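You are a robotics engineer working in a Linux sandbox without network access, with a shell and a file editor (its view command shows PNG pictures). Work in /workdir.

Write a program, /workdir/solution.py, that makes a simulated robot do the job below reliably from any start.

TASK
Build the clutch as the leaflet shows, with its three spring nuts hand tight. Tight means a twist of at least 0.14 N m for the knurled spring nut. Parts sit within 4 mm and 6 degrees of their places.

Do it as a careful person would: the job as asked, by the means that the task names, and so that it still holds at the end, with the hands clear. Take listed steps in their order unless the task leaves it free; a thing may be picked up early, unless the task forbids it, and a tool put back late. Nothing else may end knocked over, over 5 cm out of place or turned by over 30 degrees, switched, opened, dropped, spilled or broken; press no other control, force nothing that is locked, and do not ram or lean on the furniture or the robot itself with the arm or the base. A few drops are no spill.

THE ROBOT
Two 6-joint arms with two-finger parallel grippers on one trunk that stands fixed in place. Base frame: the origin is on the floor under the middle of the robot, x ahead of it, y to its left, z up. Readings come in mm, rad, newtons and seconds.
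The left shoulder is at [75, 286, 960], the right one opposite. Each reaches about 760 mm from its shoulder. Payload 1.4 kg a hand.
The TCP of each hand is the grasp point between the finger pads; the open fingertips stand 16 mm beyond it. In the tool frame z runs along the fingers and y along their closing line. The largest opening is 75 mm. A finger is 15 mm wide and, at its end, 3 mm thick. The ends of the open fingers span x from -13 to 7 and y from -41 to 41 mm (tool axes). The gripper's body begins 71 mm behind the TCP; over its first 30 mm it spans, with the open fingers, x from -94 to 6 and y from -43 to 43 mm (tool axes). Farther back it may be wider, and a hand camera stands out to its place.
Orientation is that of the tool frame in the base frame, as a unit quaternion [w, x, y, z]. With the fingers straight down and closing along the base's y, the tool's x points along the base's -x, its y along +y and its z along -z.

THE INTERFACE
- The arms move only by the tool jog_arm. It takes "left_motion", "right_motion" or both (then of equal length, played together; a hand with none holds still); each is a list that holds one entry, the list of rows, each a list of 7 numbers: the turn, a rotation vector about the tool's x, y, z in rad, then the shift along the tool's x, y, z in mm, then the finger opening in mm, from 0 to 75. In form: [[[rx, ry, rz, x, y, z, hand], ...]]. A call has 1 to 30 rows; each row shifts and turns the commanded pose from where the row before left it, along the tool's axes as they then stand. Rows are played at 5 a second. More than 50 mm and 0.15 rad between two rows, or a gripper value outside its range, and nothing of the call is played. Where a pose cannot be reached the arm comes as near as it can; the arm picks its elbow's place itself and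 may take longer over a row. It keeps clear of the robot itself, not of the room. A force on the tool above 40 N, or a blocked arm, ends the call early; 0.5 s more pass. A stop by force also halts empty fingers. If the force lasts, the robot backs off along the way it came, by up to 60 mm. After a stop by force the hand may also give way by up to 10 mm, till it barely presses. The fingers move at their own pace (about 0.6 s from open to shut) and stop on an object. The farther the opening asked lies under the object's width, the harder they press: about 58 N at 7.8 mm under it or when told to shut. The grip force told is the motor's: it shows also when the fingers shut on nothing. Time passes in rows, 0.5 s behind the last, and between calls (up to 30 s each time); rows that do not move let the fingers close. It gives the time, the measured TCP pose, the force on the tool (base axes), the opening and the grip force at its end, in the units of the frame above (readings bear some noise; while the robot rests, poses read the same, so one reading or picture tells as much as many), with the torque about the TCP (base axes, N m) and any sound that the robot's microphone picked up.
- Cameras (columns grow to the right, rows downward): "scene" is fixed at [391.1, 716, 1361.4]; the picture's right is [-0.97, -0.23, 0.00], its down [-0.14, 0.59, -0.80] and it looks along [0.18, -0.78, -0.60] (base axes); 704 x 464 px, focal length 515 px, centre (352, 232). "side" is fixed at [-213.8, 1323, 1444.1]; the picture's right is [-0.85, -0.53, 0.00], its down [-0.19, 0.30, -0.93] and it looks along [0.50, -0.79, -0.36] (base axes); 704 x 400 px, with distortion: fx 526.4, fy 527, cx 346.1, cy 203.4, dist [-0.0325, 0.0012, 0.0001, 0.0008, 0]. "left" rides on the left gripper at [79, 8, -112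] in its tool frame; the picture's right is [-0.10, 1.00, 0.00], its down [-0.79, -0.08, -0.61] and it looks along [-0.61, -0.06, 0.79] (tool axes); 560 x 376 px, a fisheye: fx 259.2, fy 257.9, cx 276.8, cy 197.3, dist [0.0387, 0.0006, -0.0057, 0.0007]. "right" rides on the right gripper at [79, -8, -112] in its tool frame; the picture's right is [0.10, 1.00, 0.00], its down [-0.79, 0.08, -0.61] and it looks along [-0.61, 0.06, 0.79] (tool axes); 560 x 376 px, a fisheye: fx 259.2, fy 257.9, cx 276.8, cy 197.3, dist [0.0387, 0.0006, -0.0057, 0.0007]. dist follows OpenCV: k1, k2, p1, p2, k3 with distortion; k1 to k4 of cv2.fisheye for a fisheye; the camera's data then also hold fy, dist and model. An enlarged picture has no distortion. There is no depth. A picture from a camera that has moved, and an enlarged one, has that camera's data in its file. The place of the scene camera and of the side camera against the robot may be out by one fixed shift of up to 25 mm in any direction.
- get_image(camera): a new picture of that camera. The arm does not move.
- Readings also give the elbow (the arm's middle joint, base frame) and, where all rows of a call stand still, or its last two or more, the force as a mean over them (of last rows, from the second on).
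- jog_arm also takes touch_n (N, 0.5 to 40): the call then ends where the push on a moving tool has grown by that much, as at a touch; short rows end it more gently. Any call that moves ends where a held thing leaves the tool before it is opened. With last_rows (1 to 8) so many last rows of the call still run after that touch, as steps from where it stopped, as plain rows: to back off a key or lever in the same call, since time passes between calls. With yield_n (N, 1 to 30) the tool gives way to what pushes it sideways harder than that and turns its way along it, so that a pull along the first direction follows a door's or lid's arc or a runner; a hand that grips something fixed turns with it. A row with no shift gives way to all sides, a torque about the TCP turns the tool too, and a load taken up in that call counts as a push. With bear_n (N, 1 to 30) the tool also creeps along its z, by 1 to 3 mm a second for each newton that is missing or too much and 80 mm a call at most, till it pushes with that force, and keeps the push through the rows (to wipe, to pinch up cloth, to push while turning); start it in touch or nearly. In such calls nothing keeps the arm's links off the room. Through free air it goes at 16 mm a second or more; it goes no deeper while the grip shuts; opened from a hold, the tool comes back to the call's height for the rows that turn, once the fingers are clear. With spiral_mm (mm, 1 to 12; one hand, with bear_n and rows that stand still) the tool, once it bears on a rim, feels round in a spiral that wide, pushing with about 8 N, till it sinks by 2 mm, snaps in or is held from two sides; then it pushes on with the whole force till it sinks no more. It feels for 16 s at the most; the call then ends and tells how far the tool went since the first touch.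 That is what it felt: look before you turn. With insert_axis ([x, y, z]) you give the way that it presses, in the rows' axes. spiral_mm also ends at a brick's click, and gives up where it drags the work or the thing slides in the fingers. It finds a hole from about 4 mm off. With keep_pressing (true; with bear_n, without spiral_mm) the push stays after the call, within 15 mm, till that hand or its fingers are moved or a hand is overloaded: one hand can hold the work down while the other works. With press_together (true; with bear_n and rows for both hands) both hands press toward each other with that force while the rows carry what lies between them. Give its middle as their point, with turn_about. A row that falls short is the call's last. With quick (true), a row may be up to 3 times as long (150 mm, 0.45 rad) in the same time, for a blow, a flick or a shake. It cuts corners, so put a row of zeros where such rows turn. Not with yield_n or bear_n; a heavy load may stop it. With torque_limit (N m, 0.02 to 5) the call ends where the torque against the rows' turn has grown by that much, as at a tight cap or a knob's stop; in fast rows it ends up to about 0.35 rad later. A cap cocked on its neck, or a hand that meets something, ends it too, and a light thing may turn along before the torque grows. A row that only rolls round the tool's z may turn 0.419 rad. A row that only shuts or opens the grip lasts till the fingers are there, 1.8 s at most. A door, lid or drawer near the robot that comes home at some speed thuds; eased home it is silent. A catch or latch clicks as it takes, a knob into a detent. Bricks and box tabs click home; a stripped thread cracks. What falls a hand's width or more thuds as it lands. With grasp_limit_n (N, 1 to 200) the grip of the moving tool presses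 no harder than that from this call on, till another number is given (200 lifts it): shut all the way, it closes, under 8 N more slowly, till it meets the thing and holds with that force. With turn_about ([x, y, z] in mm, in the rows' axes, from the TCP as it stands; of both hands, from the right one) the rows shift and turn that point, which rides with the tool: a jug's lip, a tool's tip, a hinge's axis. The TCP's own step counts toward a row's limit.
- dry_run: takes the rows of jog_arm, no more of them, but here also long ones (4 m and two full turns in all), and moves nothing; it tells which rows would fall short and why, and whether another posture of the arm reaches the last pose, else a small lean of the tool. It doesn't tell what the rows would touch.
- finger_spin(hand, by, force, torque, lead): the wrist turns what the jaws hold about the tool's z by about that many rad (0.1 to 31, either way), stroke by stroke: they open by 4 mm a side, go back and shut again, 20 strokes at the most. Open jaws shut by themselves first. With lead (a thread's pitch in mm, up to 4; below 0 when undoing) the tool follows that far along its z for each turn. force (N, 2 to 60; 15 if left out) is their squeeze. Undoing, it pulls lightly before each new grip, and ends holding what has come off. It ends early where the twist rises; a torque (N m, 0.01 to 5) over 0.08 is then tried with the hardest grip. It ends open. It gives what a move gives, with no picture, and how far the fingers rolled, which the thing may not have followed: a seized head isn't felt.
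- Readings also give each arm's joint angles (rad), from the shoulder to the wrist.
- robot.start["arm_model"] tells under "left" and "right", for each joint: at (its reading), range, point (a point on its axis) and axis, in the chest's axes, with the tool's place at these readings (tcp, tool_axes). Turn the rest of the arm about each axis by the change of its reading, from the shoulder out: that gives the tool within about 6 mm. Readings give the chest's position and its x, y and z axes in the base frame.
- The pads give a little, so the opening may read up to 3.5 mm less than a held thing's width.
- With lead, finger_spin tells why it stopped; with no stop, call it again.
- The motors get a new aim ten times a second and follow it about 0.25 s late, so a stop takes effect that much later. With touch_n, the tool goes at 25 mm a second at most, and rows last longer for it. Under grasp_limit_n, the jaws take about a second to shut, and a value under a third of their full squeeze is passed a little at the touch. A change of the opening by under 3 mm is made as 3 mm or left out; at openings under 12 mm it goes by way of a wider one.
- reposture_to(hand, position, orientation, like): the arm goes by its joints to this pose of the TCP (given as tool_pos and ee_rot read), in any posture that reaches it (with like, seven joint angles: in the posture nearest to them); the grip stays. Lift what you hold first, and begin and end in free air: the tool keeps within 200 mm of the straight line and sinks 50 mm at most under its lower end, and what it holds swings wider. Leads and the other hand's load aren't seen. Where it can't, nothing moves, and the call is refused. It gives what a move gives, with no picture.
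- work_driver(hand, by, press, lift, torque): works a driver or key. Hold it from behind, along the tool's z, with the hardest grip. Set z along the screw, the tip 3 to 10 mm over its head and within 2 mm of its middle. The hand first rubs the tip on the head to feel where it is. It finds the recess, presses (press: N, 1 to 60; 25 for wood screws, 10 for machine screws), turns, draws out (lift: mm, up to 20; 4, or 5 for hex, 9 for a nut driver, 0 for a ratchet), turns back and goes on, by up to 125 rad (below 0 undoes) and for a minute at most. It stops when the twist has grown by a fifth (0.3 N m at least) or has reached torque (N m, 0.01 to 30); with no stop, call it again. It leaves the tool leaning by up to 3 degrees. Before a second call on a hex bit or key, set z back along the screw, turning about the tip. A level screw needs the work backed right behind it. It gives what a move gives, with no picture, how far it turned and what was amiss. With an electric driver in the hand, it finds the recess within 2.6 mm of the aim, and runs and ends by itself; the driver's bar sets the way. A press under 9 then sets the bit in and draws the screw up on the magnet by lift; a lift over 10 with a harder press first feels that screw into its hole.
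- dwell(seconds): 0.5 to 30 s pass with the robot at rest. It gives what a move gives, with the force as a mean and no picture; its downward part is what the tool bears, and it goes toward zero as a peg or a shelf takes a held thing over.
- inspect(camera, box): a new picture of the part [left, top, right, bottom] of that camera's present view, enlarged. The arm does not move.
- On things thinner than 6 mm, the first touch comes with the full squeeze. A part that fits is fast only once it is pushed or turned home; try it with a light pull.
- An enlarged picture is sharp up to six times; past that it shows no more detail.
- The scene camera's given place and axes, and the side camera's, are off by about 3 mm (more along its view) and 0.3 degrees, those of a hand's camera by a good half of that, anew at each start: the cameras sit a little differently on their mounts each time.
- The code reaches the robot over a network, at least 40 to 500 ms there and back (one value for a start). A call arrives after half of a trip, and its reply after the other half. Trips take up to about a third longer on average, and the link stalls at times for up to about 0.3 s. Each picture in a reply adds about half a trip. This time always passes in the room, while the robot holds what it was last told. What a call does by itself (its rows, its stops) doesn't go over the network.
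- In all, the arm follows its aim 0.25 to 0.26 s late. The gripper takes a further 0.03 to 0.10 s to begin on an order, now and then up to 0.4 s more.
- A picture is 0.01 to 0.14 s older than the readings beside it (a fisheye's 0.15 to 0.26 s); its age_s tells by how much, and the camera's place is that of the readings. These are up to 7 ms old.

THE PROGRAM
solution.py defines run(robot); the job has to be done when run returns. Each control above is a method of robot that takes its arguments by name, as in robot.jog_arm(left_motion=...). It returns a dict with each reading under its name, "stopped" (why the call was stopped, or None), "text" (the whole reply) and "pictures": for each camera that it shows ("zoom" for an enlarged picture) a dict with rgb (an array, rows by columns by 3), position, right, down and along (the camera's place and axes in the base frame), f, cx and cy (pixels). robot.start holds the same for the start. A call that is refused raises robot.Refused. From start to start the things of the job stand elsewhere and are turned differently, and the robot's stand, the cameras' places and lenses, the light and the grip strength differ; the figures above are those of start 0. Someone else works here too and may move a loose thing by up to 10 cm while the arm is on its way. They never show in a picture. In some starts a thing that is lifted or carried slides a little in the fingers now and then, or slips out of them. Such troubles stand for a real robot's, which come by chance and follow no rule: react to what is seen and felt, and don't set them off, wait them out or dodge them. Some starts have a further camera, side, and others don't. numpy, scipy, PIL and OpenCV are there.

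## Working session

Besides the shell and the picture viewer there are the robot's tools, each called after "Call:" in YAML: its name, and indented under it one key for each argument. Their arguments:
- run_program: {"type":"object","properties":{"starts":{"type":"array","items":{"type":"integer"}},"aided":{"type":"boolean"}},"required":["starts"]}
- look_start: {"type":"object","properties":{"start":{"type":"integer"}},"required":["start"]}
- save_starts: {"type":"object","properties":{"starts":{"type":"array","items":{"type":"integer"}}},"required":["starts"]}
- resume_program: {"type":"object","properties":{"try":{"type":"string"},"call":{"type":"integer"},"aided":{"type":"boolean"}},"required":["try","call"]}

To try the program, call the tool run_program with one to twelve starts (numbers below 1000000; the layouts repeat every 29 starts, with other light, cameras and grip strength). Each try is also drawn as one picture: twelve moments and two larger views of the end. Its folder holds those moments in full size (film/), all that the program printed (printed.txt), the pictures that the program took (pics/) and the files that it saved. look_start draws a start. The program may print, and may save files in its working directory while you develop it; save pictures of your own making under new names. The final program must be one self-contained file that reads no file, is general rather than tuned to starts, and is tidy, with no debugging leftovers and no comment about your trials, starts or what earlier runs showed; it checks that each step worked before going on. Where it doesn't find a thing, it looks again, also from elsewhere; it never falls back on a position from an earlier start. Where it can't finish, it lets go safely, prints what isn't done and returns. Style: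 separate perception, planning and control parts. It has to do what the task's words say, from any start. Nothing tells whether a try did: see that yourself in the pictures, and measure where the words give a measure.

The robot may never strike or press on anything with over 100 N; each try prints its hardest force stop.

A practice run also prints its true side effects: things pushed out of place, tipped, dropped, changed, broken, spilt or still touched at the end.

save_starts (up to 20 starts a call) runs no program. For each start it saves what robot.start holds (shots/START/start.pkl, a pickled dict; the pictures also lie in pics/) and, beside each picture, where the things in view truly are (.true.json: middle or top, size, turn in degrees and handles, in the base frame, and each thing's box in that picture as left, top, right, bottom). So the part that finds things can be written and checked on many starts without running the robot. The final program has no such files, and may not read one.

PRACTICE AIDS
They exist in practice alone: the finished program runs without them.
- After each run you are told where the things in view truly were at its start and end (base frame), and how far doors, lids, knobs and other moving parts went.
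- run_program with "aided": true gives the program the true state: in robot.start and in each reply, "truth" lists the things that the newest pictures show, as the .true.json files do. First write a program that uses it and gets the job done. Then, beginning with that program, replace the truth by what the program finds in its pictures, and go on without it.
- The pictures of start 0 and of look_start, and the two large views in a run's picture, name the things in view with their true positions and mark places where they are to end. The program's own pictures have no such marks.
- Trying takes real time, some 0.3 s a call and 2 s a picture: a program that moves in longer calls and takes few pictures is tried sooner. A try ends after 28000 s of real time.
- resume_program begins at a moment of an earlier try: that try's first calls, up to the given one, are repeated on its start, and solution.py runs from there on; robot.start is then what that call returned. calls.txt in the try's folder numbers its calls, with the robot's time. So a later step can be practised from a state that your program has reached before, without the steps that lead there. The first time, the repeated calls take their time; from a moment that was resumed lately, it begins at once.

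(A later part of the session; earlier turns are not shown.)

```bash
cd /workdir && cat src/a_geom.py src/d_arm.py src/e_world.py
```

```text
import collections
import contextlib
import functools
import itertools

import cv2
import numpy as np
from scipy.spatial import ConvexHull, cKDTree
from scipy.spatial.transform import Rotation

# ======================================================================================
# GEOMETRY: poses are 4 x 4 matrices, lengths are mm, angles are rad unless named deg
# ======================================================================================
UP = np.array([0.0, 0.0, 1.0])
rad, deg = np.radians, np.degrees


def unit(v):
    v = np.asarray(v, float)
    return v / np.maximum(np.linalg.norm(v, axis=-1, keepdims=True), 1e-12)


def norm(v):
    return float(np.linalg.norm(v))


def rot(vector):
    return cv2.Rodrigues(np.asarray(vector, float).reshape(3, 1).copy())[0]


def rotvec(R):
    return Rotation.from_matrix(R).as_rotvec()


def rot_z(angle):
    return rot([0.0, 0.0, angle])


def frame(p=(0.0, 0.0, 0.0), R=None):
    T = np.eye(4)
    T[:3, 3] = p
    if R is not None:
        T[:3, :3] = R
    return T


def frames(p, R):
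    T = np.zeros(np.broadcast_shapes(np.shape(p)[:-1], np.shape(R)[:-2]) + (4, 4))
    T[..., :3, :3], T[..., :3, 3], T[..., 3, 3] = R, p, 1.0
    return T


def inv(T):
    return frame(-T[:3, :3].T @ T[:3, 3], T[:3, :3].T)


def apply(T, points):
    return np.asarray(points, float) @ T[:3, :3].T + T[:3, 3]


def shifted(T, d):
    return frame(T[:3, 3] + d, T[:3, :3])


def turned(T, vector, pivot=None):
    """T turned by a rotation vector of the parent frame about a point (its origin by default)."""
    pivot = T[:3, 3] if pivot is None else np.asarray(pivot, float)
    R = rot(vector)
    return frame(pivot + R @ (T[:3, 3] - pivot), R @ T[:3, :3])


def nudged(T, step):
    """T shifted by step[:3] and turned by step[3:] about its origin, along the parent's axes."""
    return frame(T[:3, 3] + step[:3], rot(step[3:]) @ T[:3, :3])


def offset(A, B):
    """The step that nudges B into A."""
    return np.r_[A[:3, 3] - B[:3, 3], rotvec(A[:3, :3] @ B[:3, :3].T)]


def small_offset(A, B):
    R = A[:3, :3] @ B[:3, :3].T
    return np.r_[A[:3, 3] - B[:3, 3], (R[2, 1] - R[1, 2]) / 2, (R[0, 2] - R[2, 0]) / 2, (R[1, 0] - R[0, 1]) / 2]


def wrap(angle, period=2 * np.pi):
    return (angle + period / 2) % period - period / 2


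def yaw_of(T):
    return float(np.arctan2(T[1, 0] - T[0, 1], T[0, 0] + T[1, 1]))


def angle_between(a, b):
    return float(np.arctan2(norm(np.cross(a, b)), np.dot(a, b)))


def tilt_of(T):
    return angle_between(T[:3, 2], UP)


def swing(a, b):
    """The shortest rotation vector that takes direction a to direction b."""
    return unit(np.cross(a, b)) * angle_between(a, b)


def heading(angle):
    return np.array([np.cos(angle), np.sin(angle), 0.0])


def skew(v):
    return np.array([[0, -v[2], v[1]], [v[2], 0, -v[0]], [-v[1], v[0], 0.0]])
from c_vision import *


# ======================================================================================
# ARM MODEL: kinematics, and a filter that learns how the readings err
# ======================================================================================
MOVING_JOINTS = [0, 1, 3, 4, 5, 6]


class Kinematics:
    def __init__(self, model, chest):
        self.home = np.array(model["at"])[MOVING_JOINTS]
        self.limits = np.array(model["range"])[MOVING_JOINTS].T
        self.points = apply(chest, np.array(model["point"])[MOVING_JOINTS])
        self.axes = unit(np.array(model["axis"])[MOVING_JOINTS]) @ chest[:3, :3].T
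        self.tool = chest @ frame(model["tcp"], Rotation.from_matrix(np.array(model["tool_axes"]).T).as_matrix())
        self.base = self.points[0]
        mirrored = np.sign(self.axes[0, 2])
        self.signs = np.array([mirrored, 1, 1, 1, mirrored, mirrored])
        outward, roll_axis = np.cross(self.axes[1], UP), mirrored * self.axes[5]
        wrist = self.points[5] + roll_axis * ((self.points[4] - self.points[5]) @ roll_axis)
        self.wrist, self.roll_axis = apply(inv(self.tool), wrist), roll_axis @ self.tool[:3, :3]
        self.shoulder = np.array([(self.points[1] - self.base) @ outward, self.points[1][2]])
        self.links = [norm(b - a) for a, b in zip(self.points[1:4], [*self.points[2:4], wrist])]
        self.zero = self.home - self.angles(self.tool)[0]

    def chain(self, q):
        """The tool's pose with each joint's axis and a point on it."""
        R, t = np.eye(3), np.zeros(3)
        axes, points = np.empty((6, 3)), np.empty((6, 3))
        for i in range(6):
            axes[i], points[i] = R @ self.axes[i], R @ self.points[i] + t
            R = R @ rot(self.axes[i] * (q[i] - self.home[i]))
            t = points[i] - R @ self.points[i]
        return frame(t, R) @ self.tool, axes, points

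    def forward(self, q):
        return self.chain(q)[0]

    def jacobian(self, q):
        T, axes, points = self.chain(q)
        return T, np.vstack([np.cross(axes, T[:3, 3] - points).T, axes.T])

    def angles(self, poses):
        """The angles between the links for tool poses, and the length that the arm has to spare."""
        R = poses[..., :3, :3]
        wrist, roll_axis = R @ self.wrist + poses[..., :3, 3], R @ self.roll_axis
        away = wrist - self.base
        azimuth = np.arctan2(away[..., 1], away[..., 0])
        outward = np.stack([np.cos(azimuth), np.sin(azimuth), 0 * azimuth], -1)
        side = np.cross(UP, outward)
        lean = np.arctan2(-(roll_axis * outward).sum(-1), -roll_axis[..., 2]) + np.pi
        upper, fore, last = self.links
        r = np.hypot(away[..., 0], away[..., 1]) - self.shoulder[0] - last * np.sin(lean)
        z = wrist[..., 2] - self.shoulder[1] - last * np.cos(lean)
        span = np.hypot(r, z)
        bend = np.arccos(np.clip((span ** 2 - upper ** 2 - fore ** 2) / (2 * upper * fore), -1, 1))
        rise = np.arctan2(r, z) - np.arctan2(fore * np.sin(bend), upper + fore * np.cos(bend))
        yaw_axis = unit(np.cross(side, roll_axis))
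        roll = np.arctan2((np.cross(yaw_axis, R[..., 0]) * roll_axis).sum(-1), (yaw_axis * R[..., 0]).sum(-1))
        yaw = -np.arcsin(np.clip((roll_axis * side).sum(-1), -1, 1))
        angles = np.stack([azimuth, rise, bend, wrap(lean - rise - bend), yaw, roll], -1)
        return angles * self.signs, upper + fore - span

    def solve(self, poses):
        """Joint angles for tool poses, and the length to spare (below zero where the arm is too short)."""
        angles, spare = self.angles(poses)
        return angles + self.zero, spare

    def margin(self, q, spare):
        """How far (rad) postures are from a joint's stop or from the stretched arm."""
        return np.minimum(np.minimum(q - self.limits[0], self.limits[1] - q).min(-1), spare / 150.0)

    def skeleton(self, q):
        """Points along the links and the gripper."""
        T, _, points = self.chain(q)
        path = [*points[1:4], *apply(T, [self.wrist, (-44, 0, -80), (0, 0, 0), (0, 0, -110), (85, 0, -115)])]
        return np.vstack([np.linspace(a, b, 5) for a, b in zip(path, path[1:])])


class ArmErrors:
    """How an arm's true pose departs from its reading, as a function of a parameter vector.

    The joints' offsets turn the tool but leave its position true in one posture. Where they are large,
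    positions are also read out of scale and less steadily."""

    JOINT, SAG, GAIN, PLAY, BASE, TOOL, MOUNT, LOCAL = (slice(6 * i, 6 * i + 6) for i in range(8))
    SCALE = slice(48, 51)
    SIGMA = np.r_[rad([0.6, 0.6, 0.6, 4.0, 3.0, 3.5]), rad([0.01, 0.6, 0.6, 1.5, 1.0, 0.01]), rad([0.3] * 6),
                  rad([0.1, 0.01, 0.01, 0.02, 0.08, 0.1]), [4.0] * 3, rad([0.3, 0.7, 0.3]), [2.0] * 3,
                  rad([0.2, 0.2, 0.5]), [2.2] * 3, rad([0.15] * 3), [0.6] * 3, rad([0.12] * 3), [0.004] * 3]
    TRUE_POSTURE = rad(np.array([0.0, 25.0, 80.0, 75.0, 90.0, 0.0]))
    TYPICAL = np.array([0.5, 0.6, 1.3, 0.7, 1.57, 0.0])
    TYPICAL_LOAD = np.array([0.0, -1.8, -1.1, -0.3, 0.0, 0.0])

    def __init__(self, kinematics):
        self.kinematics = kinematics
        self.posture = None
        tool, J = kinematics.jacobian(self.TRUE_POSTURE)
        self.true_wrist, self.levers = apply(tool, kinematics.wrist), J[:3]

    def slack(self, x, q):
        """Roughly, the true joint angles less their readings."""
        return x[self.JOINT] + x[self.GAIN] * (q - self.TYPICAL) + x[self.SAG] * self.TYPICAL_LOAD

    def excess(self, x):
        """By how many mm the joints' offsets weigh more than is usual."""
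        return max(norm(self.levers @ x[self.JOINT]) - 15.0, 0.0)

    def shift(self, x, poses):
        wrist = poses[..., :3, :3] @ self.kinematics.wrist + poses[..., :3, 3]
        return x[self.BASE][:3] - self.levers @ x[self.JOINT] + self.excess(x) * x[self.SCALE] * (wrist - self.true_wrist)

    def wander(self, x):
        """The standard deviations of the parameters, of which PLAY and LOCAL keep changing."""
        sigma = self.SIGMA.copy()
        sigma[self.LOCAL][:3] += 0.07 * self.excess(x)
        return sigma

    def tool(self, x, q, read):
        if self.posture is None or (self.posture[0] != q).any():
            nominal, J = self.kinematics.jacobian(q)
            weight_arm = nominal[:3, :3] @ [-44.0, 0.0, -120.0]
            self.posture = q.copy(), inv(nominal), (J[2] + weight_arm[1] * J[3] - weight_arm[0] * J[4]) / 300.0
        _, back, load = self.posture
        bent = q + x[self.JOINT] + x[self.PLAY] + x[self.SAG] * load + x[self.GAIN] * (q - self.TYPICAL)
        T = self.kinematics.forward(bent) @ back @ read @ nudged(np.eye(4), x[self.TOOL])
        T = shifted(turned(T, x[self.BASE][3:], self.kinematics.base), self.shift(x, read))
        return nudged(T, x[self.LOCAL])


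class Estimator:
    """A Kalman filter over the errors of the arms and cameras, and the poses of the fixtures and of one part."""

    FIXED_SIGMA = np.r_[[14.0] * 3, rad([0.35] * 3)]
    THINGS = (BASKET.name, PLATE_TRAY.name, PARTS_TRAY.name, "part")

    def __init__(self, kinematics):
        self.errors = {name: ArmErrors(k) for name, k in kinematics.items()}
        sigmas = {"left": ArmErrors.SIGMA, "right": ArmErrors.SIGMA, "scene": self.FIXED_SIGMA,
                  "side": self.FIXED_SIGMA, **{thing: np.ones(6) for thing in self.THINGS}}
        ends = np.cumsum([len(s) for s in sigmas.values()])
        self.index = {name: np.arange(end - len(s), end) for (name, s), end in zip(sigmas.items(), ends)}
        self.x = np.zeros(ends[-1])
        self.P = np.diag(np.concatenate(list(sigmas.values())) ** 2)
        self.reference = {thing: np.eye(4) for thing in self.THINGS}
        self.holder = None

    def state(self, name, x=None):
        return (self.x if x is None else x)[self.index[name]]

    def tool(self, name, q, read, x=None):
        return self.errors[name].tool(self.state(name, x), q, read)

    def mount(self, name, nominal, x=None):
        return nudged(nominal, self.state(name, x)[ArmErrors.MOUNT])

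    def camera(self, view, x=None):
        if view.camera in self.errors:
            return self.tool(view.camera, view.q, view.read_tool, x) @ self.mount(view.camera, view.mount, x)
        return nudged(view.read_pose, self.state(view.camera, x))

    def local(self, thing, x=None):
        """A thing's pose in the room or, for a held part, in the tool's frame."""
        return nudged(self.reference[thing], self.state(thing, x))

    def pose(self, thing, x=None):
        if thing == "part" and self.holder:
            return self.tool(self.holder.name, self.holder.q, self.holder.read, x) @ self.local(thing, x)
        return self.local(thing, x)

    def sources(self, thing):
        return {thing, self.holder.name} if thing == "part" and self.holder else {thing}

    def jacobian(self, function, names):
        """How a pose that depends on the named groups of states moves and turns with them."""
        H, here = np.zeros((6, len(self.x))), function(self.x)
        for i in np.concatenate([self.index[name] for name in names]):
            x = self.x.copy()
            x[i] += 1e-5
            H[:, i] = small_offset(function(x), here) * 1e5
        return H

    def sighting(self, view, expected, names):
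        """How the pose at which a thing shows in a view changes with the states."""
        held_still = self.camera(view)
        return self.jacobian(lambda x: held_still @ inv(self.camera(view, x)) @ expected(x), {view.camera, *names})

    def doubt(self, view, thing):
        """The covariance of the pose at which a tracked thing, or a thing at a given pose, will show in a view."""
        if isinstance(thing, str):
            H = self.sighting(view, lambda x: self.pose(thing, x), self.sources(thing))
        else:
            H = self.sighting(view, lambda x: thing, ())
        return H @ self.P @ H.T

    def track(self, thing, pose, covariance):
        index = self.index[thing]
        self.reference[thing], self.x[index] = pose, 0.0
        self.P[index] = self.P[:, index] = 0.0
        self.loosen(thing, covariance)
        if thing == "part":
            self.holder = None

    def loosen(self, thing, covariance):
        self.P[np.ix_(self.index[thing], self.index[thing])] += covariance

    def distrust(self, camera):
        """Put a surprise down to an error of a hand's pose that holds only around its present posture."""
        if camera in self.errors:
            index = self.index[camera][ArmErrors.LOCAL]
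            self.P[np.ix_(index, index)] += spread(3.0, 0.5)

    def hand_over(self, arm):
        """From now on the part rides with an arm, or (None) stays where it is."""
        index, names = self.index["part"], self.sources("part") | ({arm.name} if arm else set())

        def anew(x):
            pose = self.pose("part", x)
            return inv(self.tool(arm.name, arm.q, arm.read, x)) @ pose if arm else pose
        F = np.eye(len(self.x))
        F[index] = self.jacobian(anew, names)
        self.reference["part"], self.holder = anew(self.x), arm
        self.x[index] = 0.0
        self.P = F @ self.P @ F.T

    def travelled(self, name, distance, joint_travel):
        """An arm's local error fades as it moves, and the play in a joint shifts as that joint turns."""
        sigma = self.errors[name].wander(self.state(name))
        for group, kept in ((ArmErrors.LOCAL, np.full(6, np.exp(-distance / 150.0))),
                            (ArmErrors.PLAY, np.exp(-np.abs(joint_travel) / rad(0.25)))):
            index = self.index[name][group]
            self.x[index] *= kept
            self.P[index] *= kept[:, None]
            self.P[:, index] *= kept
            self.P[index, index] += (1 - kept ** 2) * sigma[group] ** 2

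    def absorb(self, view, fit, expected, names, slack, gate=np.inf):
        """Learn from a fit that should have had the expected pose, unless it is too far off; view and fit follow."""
        spread_of_fit = np.linalg.inv(fit.information + np.diag([1e-3] * 3 + [3.0] * 3))
        relative = inv(view.pose) @ fit.pose
< truncated lines 355-510 >
....0 * unit((-UP @ holder.pose[:3, :3]) * [1, 0, 1])
        self.estimator.track("part", frame(below, rot([np.pi / 2, 0, 0])), spread([8, 1, 8], [2, 10, 2]))
        self.estimator.holder = holder

    def slip(self, shift, turn_deg):
        """The covariance of the followed part's own pose after a slip in the fingers, or a knock."""
        pose = self.estimator.local("part")
        pivot = PAD if self.estimator.holder else self.followed.shape.middle(pose)
        carry = lever(pose[:3, 3] - pivot)
        return carry @ spread(shift, turn_deg) @ carry.T

    def leeway(self, name):
        """How much farther than the filter expects a tracked thing may be off, as a covariance along the room's axes."""
        holder = self.estimator.holder
        if name != "part":
            return spread(6.0, 1.0)
        if not holder:
            return self.slip(3.0, 4.0)
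        axes = np.kron(np.eye(2), holder.pose[:3, :3])
        return axes @ self.slip([2.5, 1.0, 2.5], [3, 8, 3]) @ axes.T

    def sight(self, view, thing, least=0.45):
        """Fit a fixture or the followed thing where it is expected in a view, and learn from that.

        Tell whether it is there, or None if too little of it would show."""
        if view is None:
            return None
        estimator = self.estimator
        name, shape = ("part", thing.shape) if thing is self.followed else (thing.name, thing)
        view.pose, expected, solids = estimator.camera(view), estimator.pose(name), self.solids(but=thing)
        doubt, guesses = estimator.doubt(view, name) + spread(0.3, 0.1 if shape.radius > 30 else 0.5), [expected]
        if shape is SPRING:
            doubt += spread(0, [0, 0, 90], expected[:3, :3])
            guesses += [expected @ frame(R=rot_z(a)) for a in rad([120, -120])]
        fit = locate(view, shape, expected, doubt, solids, guesses, good=0.62)
        if fit.quality < (0.62 if name == "part" else 0.55) and view.camera in estimator.errors:
            wider = locate(view, shape, expected, doubt + self.leeway(name), solids, guesses, good=0.62)
            fit = wider if wider.quality > fit.quality + 0.08 else fit
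        seen = fit.quality > least and fit.count > 30
        note = (snap(f"{view.camera}_{shape.name}", view, [(shape, fit.pose)], blockers=solids), view.camera, shape.name.split()[-1], "q", fit.quality, fit.count, "innov", fmt(offset(shape.untwisted(fit.pose, expected), expected)))  # DEV
        if name == "part": keep(f"{note[0][1:]}_{view.camera}", view, shape=shape.name, pose=fit.pose, expected=expected, doubt=doubt, q=fit.quality, held=estimator.holder and estimator.holder.pose, solids=[(s.name, p) for s, p in solids])  # DEV
        if seen and shape is NUT and not estimator.holder:
            thing.ribs += ribs_offset(view, fit.pose)
            note += ("ribs", ribs_offset(view, fit.pose), thing.ribs)  # DEV
        if seen and not estimator.see(view, name, shape, fit, gate=30.0):
            note += ("SLIP %.0f" % estimator.last_surprise,)  # DEV
            if name == "part":
                estimator.loosen(name, self.slip(2.5, 5.0))
            else:
                estimator.distrust(view.camera)
            estimator.see(view, name, shape, fit)
        log(*note, "sur %.0f" % estimator.last_surprise if seen else "UNSEEN")  # DEV
        return seen or (None if len(view.outline(shape, expected, solids)[0]) < 45 else False)

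    def recheck(self, view):
        """Fit the loose things that a view shows anew, and forget those that are no longer there."""
        for thing in list(self.loose):
            if thing is not self.followed and view.shows(thing.shape.bounds(thing.pose), 0.9):
                fit = locate(view, thing.shape, thing.pose, spread([3, 3, 1.5], 2.0), self.solids(but=thing), good=0.6)
                if fit.quality > 0.45:
                    thing.pose = fit.pose
                elif fit.count > 40:
                    log("gone", thing.shape.name, fpose(thing.pose), fit.quality)  # DEV
                    self.forget(thing)

    def discover(self, view, shape, guesses, least):
        """Take up the best of some guesses at a fixture, if it fits well enough."""
        doubt = self.estimator.doubt(view, guesses[0]) + spread([8, 8, 0.1], [0.01, 0.01, 5])
        best = max((locate(view, shape, guess, doubt, self.solids(but=shape), good=0.5) for guess in guesses),
                   key=lambda fit: fit.quality)
        log(snap(f"{view.camera}_{shape.name}", view, [(shape, best.pose)]), "discover", view.camera, shape.name, "q", best.quality, best.count, fpose(best.pose))  # DEV
        if best.quality < least:
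            return False
        level = frame([*best.pose[:2, 3], TABLE_Z], rot_z(yaw_of(best.pose)))
        self.estimator.track(shape.name, level, spread([60, 60, 0.01], [0.001, 0.001, 10]))
        self.estimator.see(view, shape.name, shape, best)
        self.fixtures += [shape] * (shape not in self.fixtures)
        return True


def silhouette(view, points):
    """The convex outline of some points as a mask of the view."""
    mask = np.zeros(view.rgb.shape[:2], np.uint8)
    ahead = points[(points - view.eye) @ view.pose[:3, 2] > 5]
    if len(ahead) > 2:
        cv2.fillConvexPoly(mask, cv2.convexHull(np.clip(view.project(ahead), -9999, 9999).astype(np.int32)), 1)
    return mask > 0


def strength(departure):
    return np.linalg.norm(departure * np.float32([0.25, 1.3, 1.0]), axis=-1)


class Contrast:
    """Where an enlarged view departs from the bare bench and trays, leaving out what is known to stand there.

    Colours are brightness, redness and blueness on a logarithmic scale, with the bench's grey as zero."""

    WOOD = np.float32([0.0, 0.17, -0.285])

    def __init__(self, view, world):
        self.view, self.scale = view, view.scale_at(view.ground(view.size / 2, TRAY_Z))
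        r, g, b = np.moveaxis(np.log(cv2.GaussianBlur(view.rgb.astype(np.float32), (0, 0), 1.2) + 6), -1, 0)
        colour = self.colour = np.dstack([g, r - g, b - g])
        known, boards = np.zeros((2, *g.shape), bool)
        for shape, pose in view.blockers:
            known |= np.any([silhouette(view, apply(pose, piece)) for piece in shape.corners[:6]], 0)
        for shape, pose in world.solids():
            pieces = [silhouette(view, apply(pose, piece)) for piece in shape.pieces]
            if isinstance(shape, Tray):
                boards |= pieces[0]
                pieces = pieces[1:len(shape.boxes)]
            known |= np.any(pieces, 0)
        known, bench = self.grown(known, 2.0), silhouette(view, world.bench())
        self.strength, most = np.full(g.shape, np.inf), 0
        for ground, hue in ((boards, self.WOOD), (bench & ~boards, 0.0)):
            bare = ~self.grown(~ground, 2.0) & ~known
            if bare.sum() > 500:
                typical = np.median(colour[bare], 0)
                if bare.sum() > most:
                    self.colour, most = colour - typical + hue, bare.sum()
                near = self.grown(ground, 3.0) & bench & ~known
                self.strength[near] = np.minimum(self.strength, strength(self.levelled(colour - typical, bare)))[near]
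        self.strength[np.isinf(self.strength)] = 0.0

    def grown(self, mask, mm):
        return cv2.distanceTransform((~mask).astype(np.uint8), cv2.DIST_L2, 3) <= mm * self.scale

    def levelled(self, departure, bare):
        """Colours less the slow changes of light and shade on the bare ground."""
        for width, limit in ((30.0, 0.25), (10.0, 0.12)):
            weight = (bare & (np.linalg.norm(departure[..., 1:], axis=2) < limit)).astype(np.float32)[..., None]
            small = cv2.resize(np.dstack([departure * weight, weight]), None, None, 0.2, 0.2, cv2.INTER_AREA)
            total = cv2.GaussianBlur(small, (0, 0), 0.2 * width * self.scale)
            departure = departure - cv2.resize(total[..., :3] / (total[..., 3:] + 0.01), tuple(self.view.size))
        return departure

    def kinds(self, mask):
        """The small parts that the colours in a mask allow; brass in a highlight is as pale as steel."""
        light, red, blue = self.colour[mask].T
        bluish, brassy = np.mean(blue - red > 0.18), np.mean(blue < np.minimum(-0.5, -2.0 * red))
        glaring, grey = np.mean((light > 0.15) & (red < 0.11)), np.mean((np.abs(red) < 0.12) & (blue > -0.18))
        brass = brassy > 0.15 or glaring > 0.4
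        allowed = {SPRING: bluish > 0.15, CUP: brass, NUT: brass, LIFTER: grey > 0.35 and max(bluish, brassy) < 0.15}
        return [shape for shape in allowed if allowed[shape]]

    def patches(self, least=0.11):
        """The spots and possible kinds of the patches that are wide enough to be parts, the most striking first."""
        found = []
        for threshold in (2.5 * least, least):
            count, labels = cv2.connectedComponents(self.grown(~self.grown(self.strength < threshold, 2.2), 2.2).view(np.uint8))
            for patch in (labels == i for i in range(1, count)):
                if patch.sum() > 50 * self.scale ** 2 and not any((patch & other).any() for other in found):
                    found.append(patch)
        found.sort(key=lambda patch: -np.median(self.strength[patch]))
        return [(self.view.ground(np.argwhere(patch).mean(0)[::-1] + 0.5, TRAY_Z + 8), self.kinds(patch))
                for patch in found]

    def support(self, shape, pose):
        """How well the colours bear out a small part: its outline stands out, and the strip around it does not."""
        inside = silhouette(self.view, apply(pose, shape.cloud))
        strip = self.grown(inside, 4.0) & ~self.grown(inside, 1.5)
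        if not inside.any() or not strip.any() or shape not in self.kinds(inside):
            return -1.0
        return float(np.mean(self.strength[inside] > 0.14) - np.mean(self.strength[strip] > 0.2))


def rested(world, view, pixel, shape, R):
    """The pose, turned by R, in which a shape rests on the floor with its middle at a pixel."""
    pose = frame(R=R)
    middle, bottom = shape.middle(pose), apply(pose, shape.cloud)[:, 2].min()
    heights = TABLE_Z + np.arange(70.0, -1.0, -1.0)
    floors = world.floor(view.ground(pixel, heights + middle[2] - bottom))
    floor = floors[np.argmax(floors >= heights)]
    return shifted(pose, view.ground(pixel, floor + middle[2] - bottom) - middle)


LYING = {CUP: 83.0, LIFTER: 73.0, SPRING: 90.0, NUT: 90.0}


def attitudes(shape, level):
    """How a small part may rest (standing, or else lying, leaning or upside down), with the doubt in degrees."""
    spins = [rot_z(a) for a in rad([0, 90, 180, 270])] if shape is SPRING else [np.eye(3)]
    if level:
        return [(spin, 2.0) for spin in spins]
    ways = [(LYING[shape], a) for a in range(0, 180 if shape in (SPRING, NUT) else 360, 15 if shape is SPRING else 20)]
    ways += [(22.0, a) for a in range(0, 360, 60)] + [(42.0, a) for a in range(0, 360, 45) if shape is not SPRING]
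    ways += [(180.0, 0)] * (shape in (CUP, LIFTER))
    return [(rot_z(rad(a)) @ rot([0, rad(tilt), 0]) @ spin, 10.0) for tilt, a in ways for spin in spins[::2]]


def identify_small(world, view, point, shapes):
    """The small part that best explains what shows at a point of a close view, with its score."""
    contrast = Contrast(view, world)
    pixel, solids, best = view.project(point), world.solids(), (0.0, None)
    for level in (True, False):
        starts = []
        for shape in shapes:
            for R, doubt in attitudes(shape, level):
                pose, match = slide(view, shape, rested(world, view, pixel, shape, R), 12.0, solids)
                starts.append((match, shape, rested(world, view, view.project(shape.middle(pose)), shape, R), doubt))
        for shape in shapes:
            for _, _, pose, doubt in sorted((s for s in starts if s[1] is shape), key=lambda s: -s[0])[:2 if level else 5]:
                spin = 90.0 if shape is SPRING else 0.1
                covariance = spread([4, 4, 1.2 + 0.15 * doubt], 0) + spread(0, [doubt, doubt, spin], pose[:3, :3])
                fit = refine([view], shape, pose, pose, covariance, solids, WIDE)
                if fit.quality > 0.4:
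                    fit = polish(view, shape, fit, pose, covariance, solids)
                score = fit.score + 0.3 * (contrast.support(shape, fit.pose) - 1) - 0.05 * (not level)
                if fit.count > 30 and score > best[0]:
                    best = score, Thing(shape, fit.pose)
        if best[0] > 0.64:
            break
    return best


def plate_rests(world, spots):
    """The poses in which a plate over each of some spots would come to rest on the known things."""
    cloud = np.vstack([apply(pose, shape.cloud) for shape, pose in world.solids()])
    rim = np.array([polar(STEEL.radius, a) for a in np.arange(12) * np.pi / 6])
    floors, poses = world.floor(spots[:, None] + rim), []
    for spot, floor, near in zip(spots, floors, cKDTree(cloud[:, :2]).query_ball_point(spots[:, :2], STEEL.radius)):
        pose, points = frame(spot), cloud[near] - spot
        for _ in range(2):
            r = np.linalg.norm(np.linalg.solve(pose[:2, :2], points[:, :2].T), axis=0)
            ground = np.c_[rim[:, :2] @ pose[:2, :2].T, floor - spot[2]]
            faces = ConvexHull(np.vstack([points[(r > 43) & (r < STEEL.radius)], ground, -200 * UP])).equations
            faces = faces[faces[:, 2] > 0.01]
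            top = faces[np.argmax(faces[:, 3] / faces[:, 2])]
            pose = frame(spot - top[3] / top[2] * UP, rot(swing(UP, top[:3])))
            if top[2] > 0.97:
                break
        poses.append(pose)
    return np.array(poses)


def likeliest_plate(view, field, shape, rests, step_deg):
    """The score and the pose of the best match of a plate at any of some resting poses."""
    scores, poses = matches(view, field, shape, rests, np.arange(0, shape.period, rad(step_deg)))
    return scores.max(), poses[scores.argmax()]


def identify_plate(world, view, point, shapes):
    """The ring or plate that best explains what shows around a point of a close view, with its score."""
    best, solids = (0.0, None), world.solids()
    rests, field = plate_rests(world, grid(point, (12, 12), 3.0)), view.unexplained(solids, 2.0 * view.scale_at(point))
    for shape in shapes:
        guess = likeliest_plate(view, field, shape, rests, 4.0 if shape is STEEL else 7.5)[1]
        guesses = [guess] + [guess @ frame(R=rot_z(shape.period * k / 3)) for k in (1, 2) if shape is STEEL]
        leaning = [turned(guess, rad(9) * heading(a)) for a in np.arange(6) * np.pi / 3]
        fit = locate(view, shape, guess, spread([5, 5, 6], [7, 7, 5]), solids, guesses + leaning, good=0.6)
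        score = fit.quality - 0.1 * (shape is STEEL)
        twice = any(other is shape and norm((pose - fit.pose)[:3, 3]) < 5 for other, pose in solids)
        if fit.count > 100 and score > best[0] and world.on_bench(fit.pose[:3, 3]) and not twice:
            best = score, Thing(shape, fit.pose)
    return best
```

```bash
cd /workdir && sed -n 238,275p src/d_arm.py; sed -n 1,122p src/e_world.py
```

```text
    def absorb(self, view, fit, expected, names, slack, gate=np.inf):
        """Learn from a fit that should have had the expected pose, unless it is too far off; view and fit follow."""
        spread_of_fit = np.linalg.inv(fit.information + np.diag([1e-3] * 3 + [3.0] * 3))
        relative = inv(view.pose) @ fit.pose
        pull = np.clip(spread_of_fit @ fit.pull, *np.outer([-1, 1], [5, 5, 5, 0.1, 0.1, 0.1]))
        start = self.x.copy()
        for _ in range(2):
            H = self.sighting(view, expected, names)
            innovation = offset(self.camera(view) @ relative, expected(self.x)) + pull + H @ (self.x - start)
            weight = np.linalg.inv(H @ self.P @ H.T + spread_of_fit + slack)
            self.last_surprise = innovation @ weight @ innovation  # DEV
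            if innovation @ weight @ innovation > gate:
                self.x = start
                return False
            gain = self.P @ H.T @ weight
            self.x = start + gain @ innovation
            if np.abs(innovation[:3]).max() < 3 and np.abs(innovation[3:]).max() < 0.015:
                break
        self.P = self.P - gain @ H @ self.P
        self.P = (self.P + self.P.T) / 2
        view.pose = self.camera(view)
        fit.pose = view.pose @ relative
        return True

    def see(self, view, thing, shape, fit, gate=np.inf):
        """Learn from a fit of a tracked thing. A small thing tells little about its distance and its lean."""
        sight = fit.pose[:3, 3] - view.eye
        blur = max(0.08, 0.35 / view.scale_at(fit.pose[:3, 3])) / min(shape.radius, 70.0)
        slack = spread(0.1, deg(blur))
        slack[:3, :3] += max(blur, 0.02 * (shape.radius < 30)) ** 2 * np.outer(sight, sight)
        if shape is SPRING:
            slack += spread([0, 0, 1.5], [0, 0, 20], fit.pose[:3, :3])
        if not shape.period:
            self.reference[thing] = self.reference[thing] @ frame(R=rot_z(yaw_of(inv(self.pose(thing)) @ fit.pose)))
        return self.absorb(view, fit, lambda x: self.pose(thing, x), self.sources(thing), slack, gate)

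    def see_fingers(self, view, fit):
        self.absorb(view, fit, lambda x: self.tool(view.camera, view.q, view.read_tool, x), (), spread(0.1, 0.1))
from d_arm import *
from dev import *  # DEV


# ======================================================================================
# PERCEPTION 2: what is where on the bench
# ======================================================================================
class Thing:
    def __init__(self, shape, pose):
        self.shape, self.pose = shape, pose
        self.failures, self.ribs = 0, 0.0

    @property
    def middle(self):
        return self.shape.middle(self.pose)


class World:
    """The fixtures (basket and trays), the loose parts and the parts built in so far."""

    def __init__(self, estimator):
        self.estimator = estimator
        self.fixtures, self.loose, self.built = [], [], []
        self.followed = None

    @property
    def basket(self):
        return self.estimator.pose(BASKET.name)

    @property
    def part(self):
        return self.estimator.pose("part")

    def solids(self, but=None):
        """Shapes with their poses, all but one fixture or loose thing."""
        basket = self.basket
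        return ([(shape, self.estimator.pose(shape.name)) for shape in self.fixtures if shape is not but]
                + [(shape, basket @ seat) for shape, seat in self.built]
                + [(thing.shape, self.part if thing is self.followed else thing.pose)
                   for thing in self.loose if thing is not but])

    def missing(self, shapes):
        """Those of some shapes of which not every piece is accounted for."""
        known = [thing.shape for thing in self.loose] + [shape for shape, _ in self.built]
        return [shape for shape in shapes if known.count(shape) < LEAFLET.count(shape)]

    def floor(self, points):
        """The height of the bench, tray, stand or clutch under points; rails, pegs and thin walls do not count."""
        heights = np.full(np.shape(points)[:-1], TABLE_Z)
        for shape, pose in self.solids()[:len(self.fixtures) + len(self.built)]:
            local = apply(inv(pose), points)[..., :2]
            r = np.linalg.norm(local, axis=-1)
            tops = [((np.abs(local) < half[:2]).all(-1), middle[2] + half[2]) for middle, half in shape.boxes[:1]]
            tops += [((r0 <= r) & (r < r1), top) for _, r0, r1, _, top, _ in shape.solids if r1 - r0 > 10]
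            for under, top in tops:
                heights = np.maximum(heights, under * (pose[2, 3] + top))
        return heights

    def bench(self):
        """The corners of the part of the bench top that the job has to itself."""
        trays = [self.estimator.pose(shape.name) for shape in self.fixtures if shape is not BASKET]
        return np.vstack([apply(pose, list(itertools.product((-190, 175), (-260, 260), [0]))) for pose in trays])

    def on_bench(self, point):
        corners = self.bench()[:, :2]
        return bool(((corners.min(0) < point[:2]) & (point[:2] < corners.max(0))).all())

    def on_clutch(self, thing):
        return norm((thing.middle - self.basket[:3, 3])[:2]) < 62.0 + thing.shape.radius / 2

    def lying_on(self, thing):
        """The loose things that lie on a thing."""
        below = apply(thing.pose, thing.shape.cloud)
        plan, found = cKDTree(below[:, :2]), []
        for other in self.loose:
            above = apply(other.pose, other.shape.cloud)
            gaps, nearest = plan.query(above[:, :2])
            over = gaps < 1.5
            if over.sum() > 10 and np.mean(above[over, 2] - below[nearest[over], 2]) > 1.0:
                found.append(other)
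        return [other for other in found if other is not thing]

    def rests(self, but=None):
        """The places on the trays' rails that no part takes up."""
        parts = [(shape, pose) for shape, pose in self.solids(but) if shape not in self.fixtures]
        rests = [p for tray in self.fixtures if tray is not BASKET for p in apply(self.estimator.pose(tray.name), tray.rests)]
        return [p for p in rests if all(norm((p - shape.middle(pose))[:2]) > 66 + shape.radius for shape, pose in parts)]

    def rest_height(self, thing):
        """The height of the floor or rails on which a thing stands level, or None if it lies or leans."""
        floor, most = float(self.floor(thing.middle)), 2.5 if thing.shape in PLATES else 8.0
        for height in (floor, RAIL_Z)[:1 + (thing.shape in PLATES)]:
            if tilt_of(thing.pose) < rad(most) and abs(thing.pose[2, 3] - height) < 3.0:
                return height
        return None

    def follow(self, thing):
        """Have the filter track a loose thing."""
        self.unfollow()
        height, spin = self.rest_height(thing), 3.0 if thing.shape.period else 0.1
        if height is None:
            covariance = spread(3.0, 0) + spread(0, [5, 5, spin], thing.pose[:3, :3])
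        else:
            thing.pose = frame([*thing.pose[:2, 3], height], rot_z(yaw_of(thing.pose)))
            covariance = spread([3, 3, 0.25], [0.2, 0.2, spin])
        self.estimator.track("part", thing.pose, covariance)
        self.followed = thing

    def unfollow(self):
        if self.followed:
            self.followed.pose = self.part
        self.followed = self.estimator.holder = None

    def forget(self, thing):
        if thing is self.followed:
            self.unfollow()
        self.loose = [other for other in self.loose if other is not thing]

    def assume_hanging(self):
        """Take the held plate to hang by its faces from the fingertips."""
        holder = self.estimator.holder
        below = PAD + 50.0 * unit((-UP @ holder.pose[:3, :3]) * [1, 0, 1])
```

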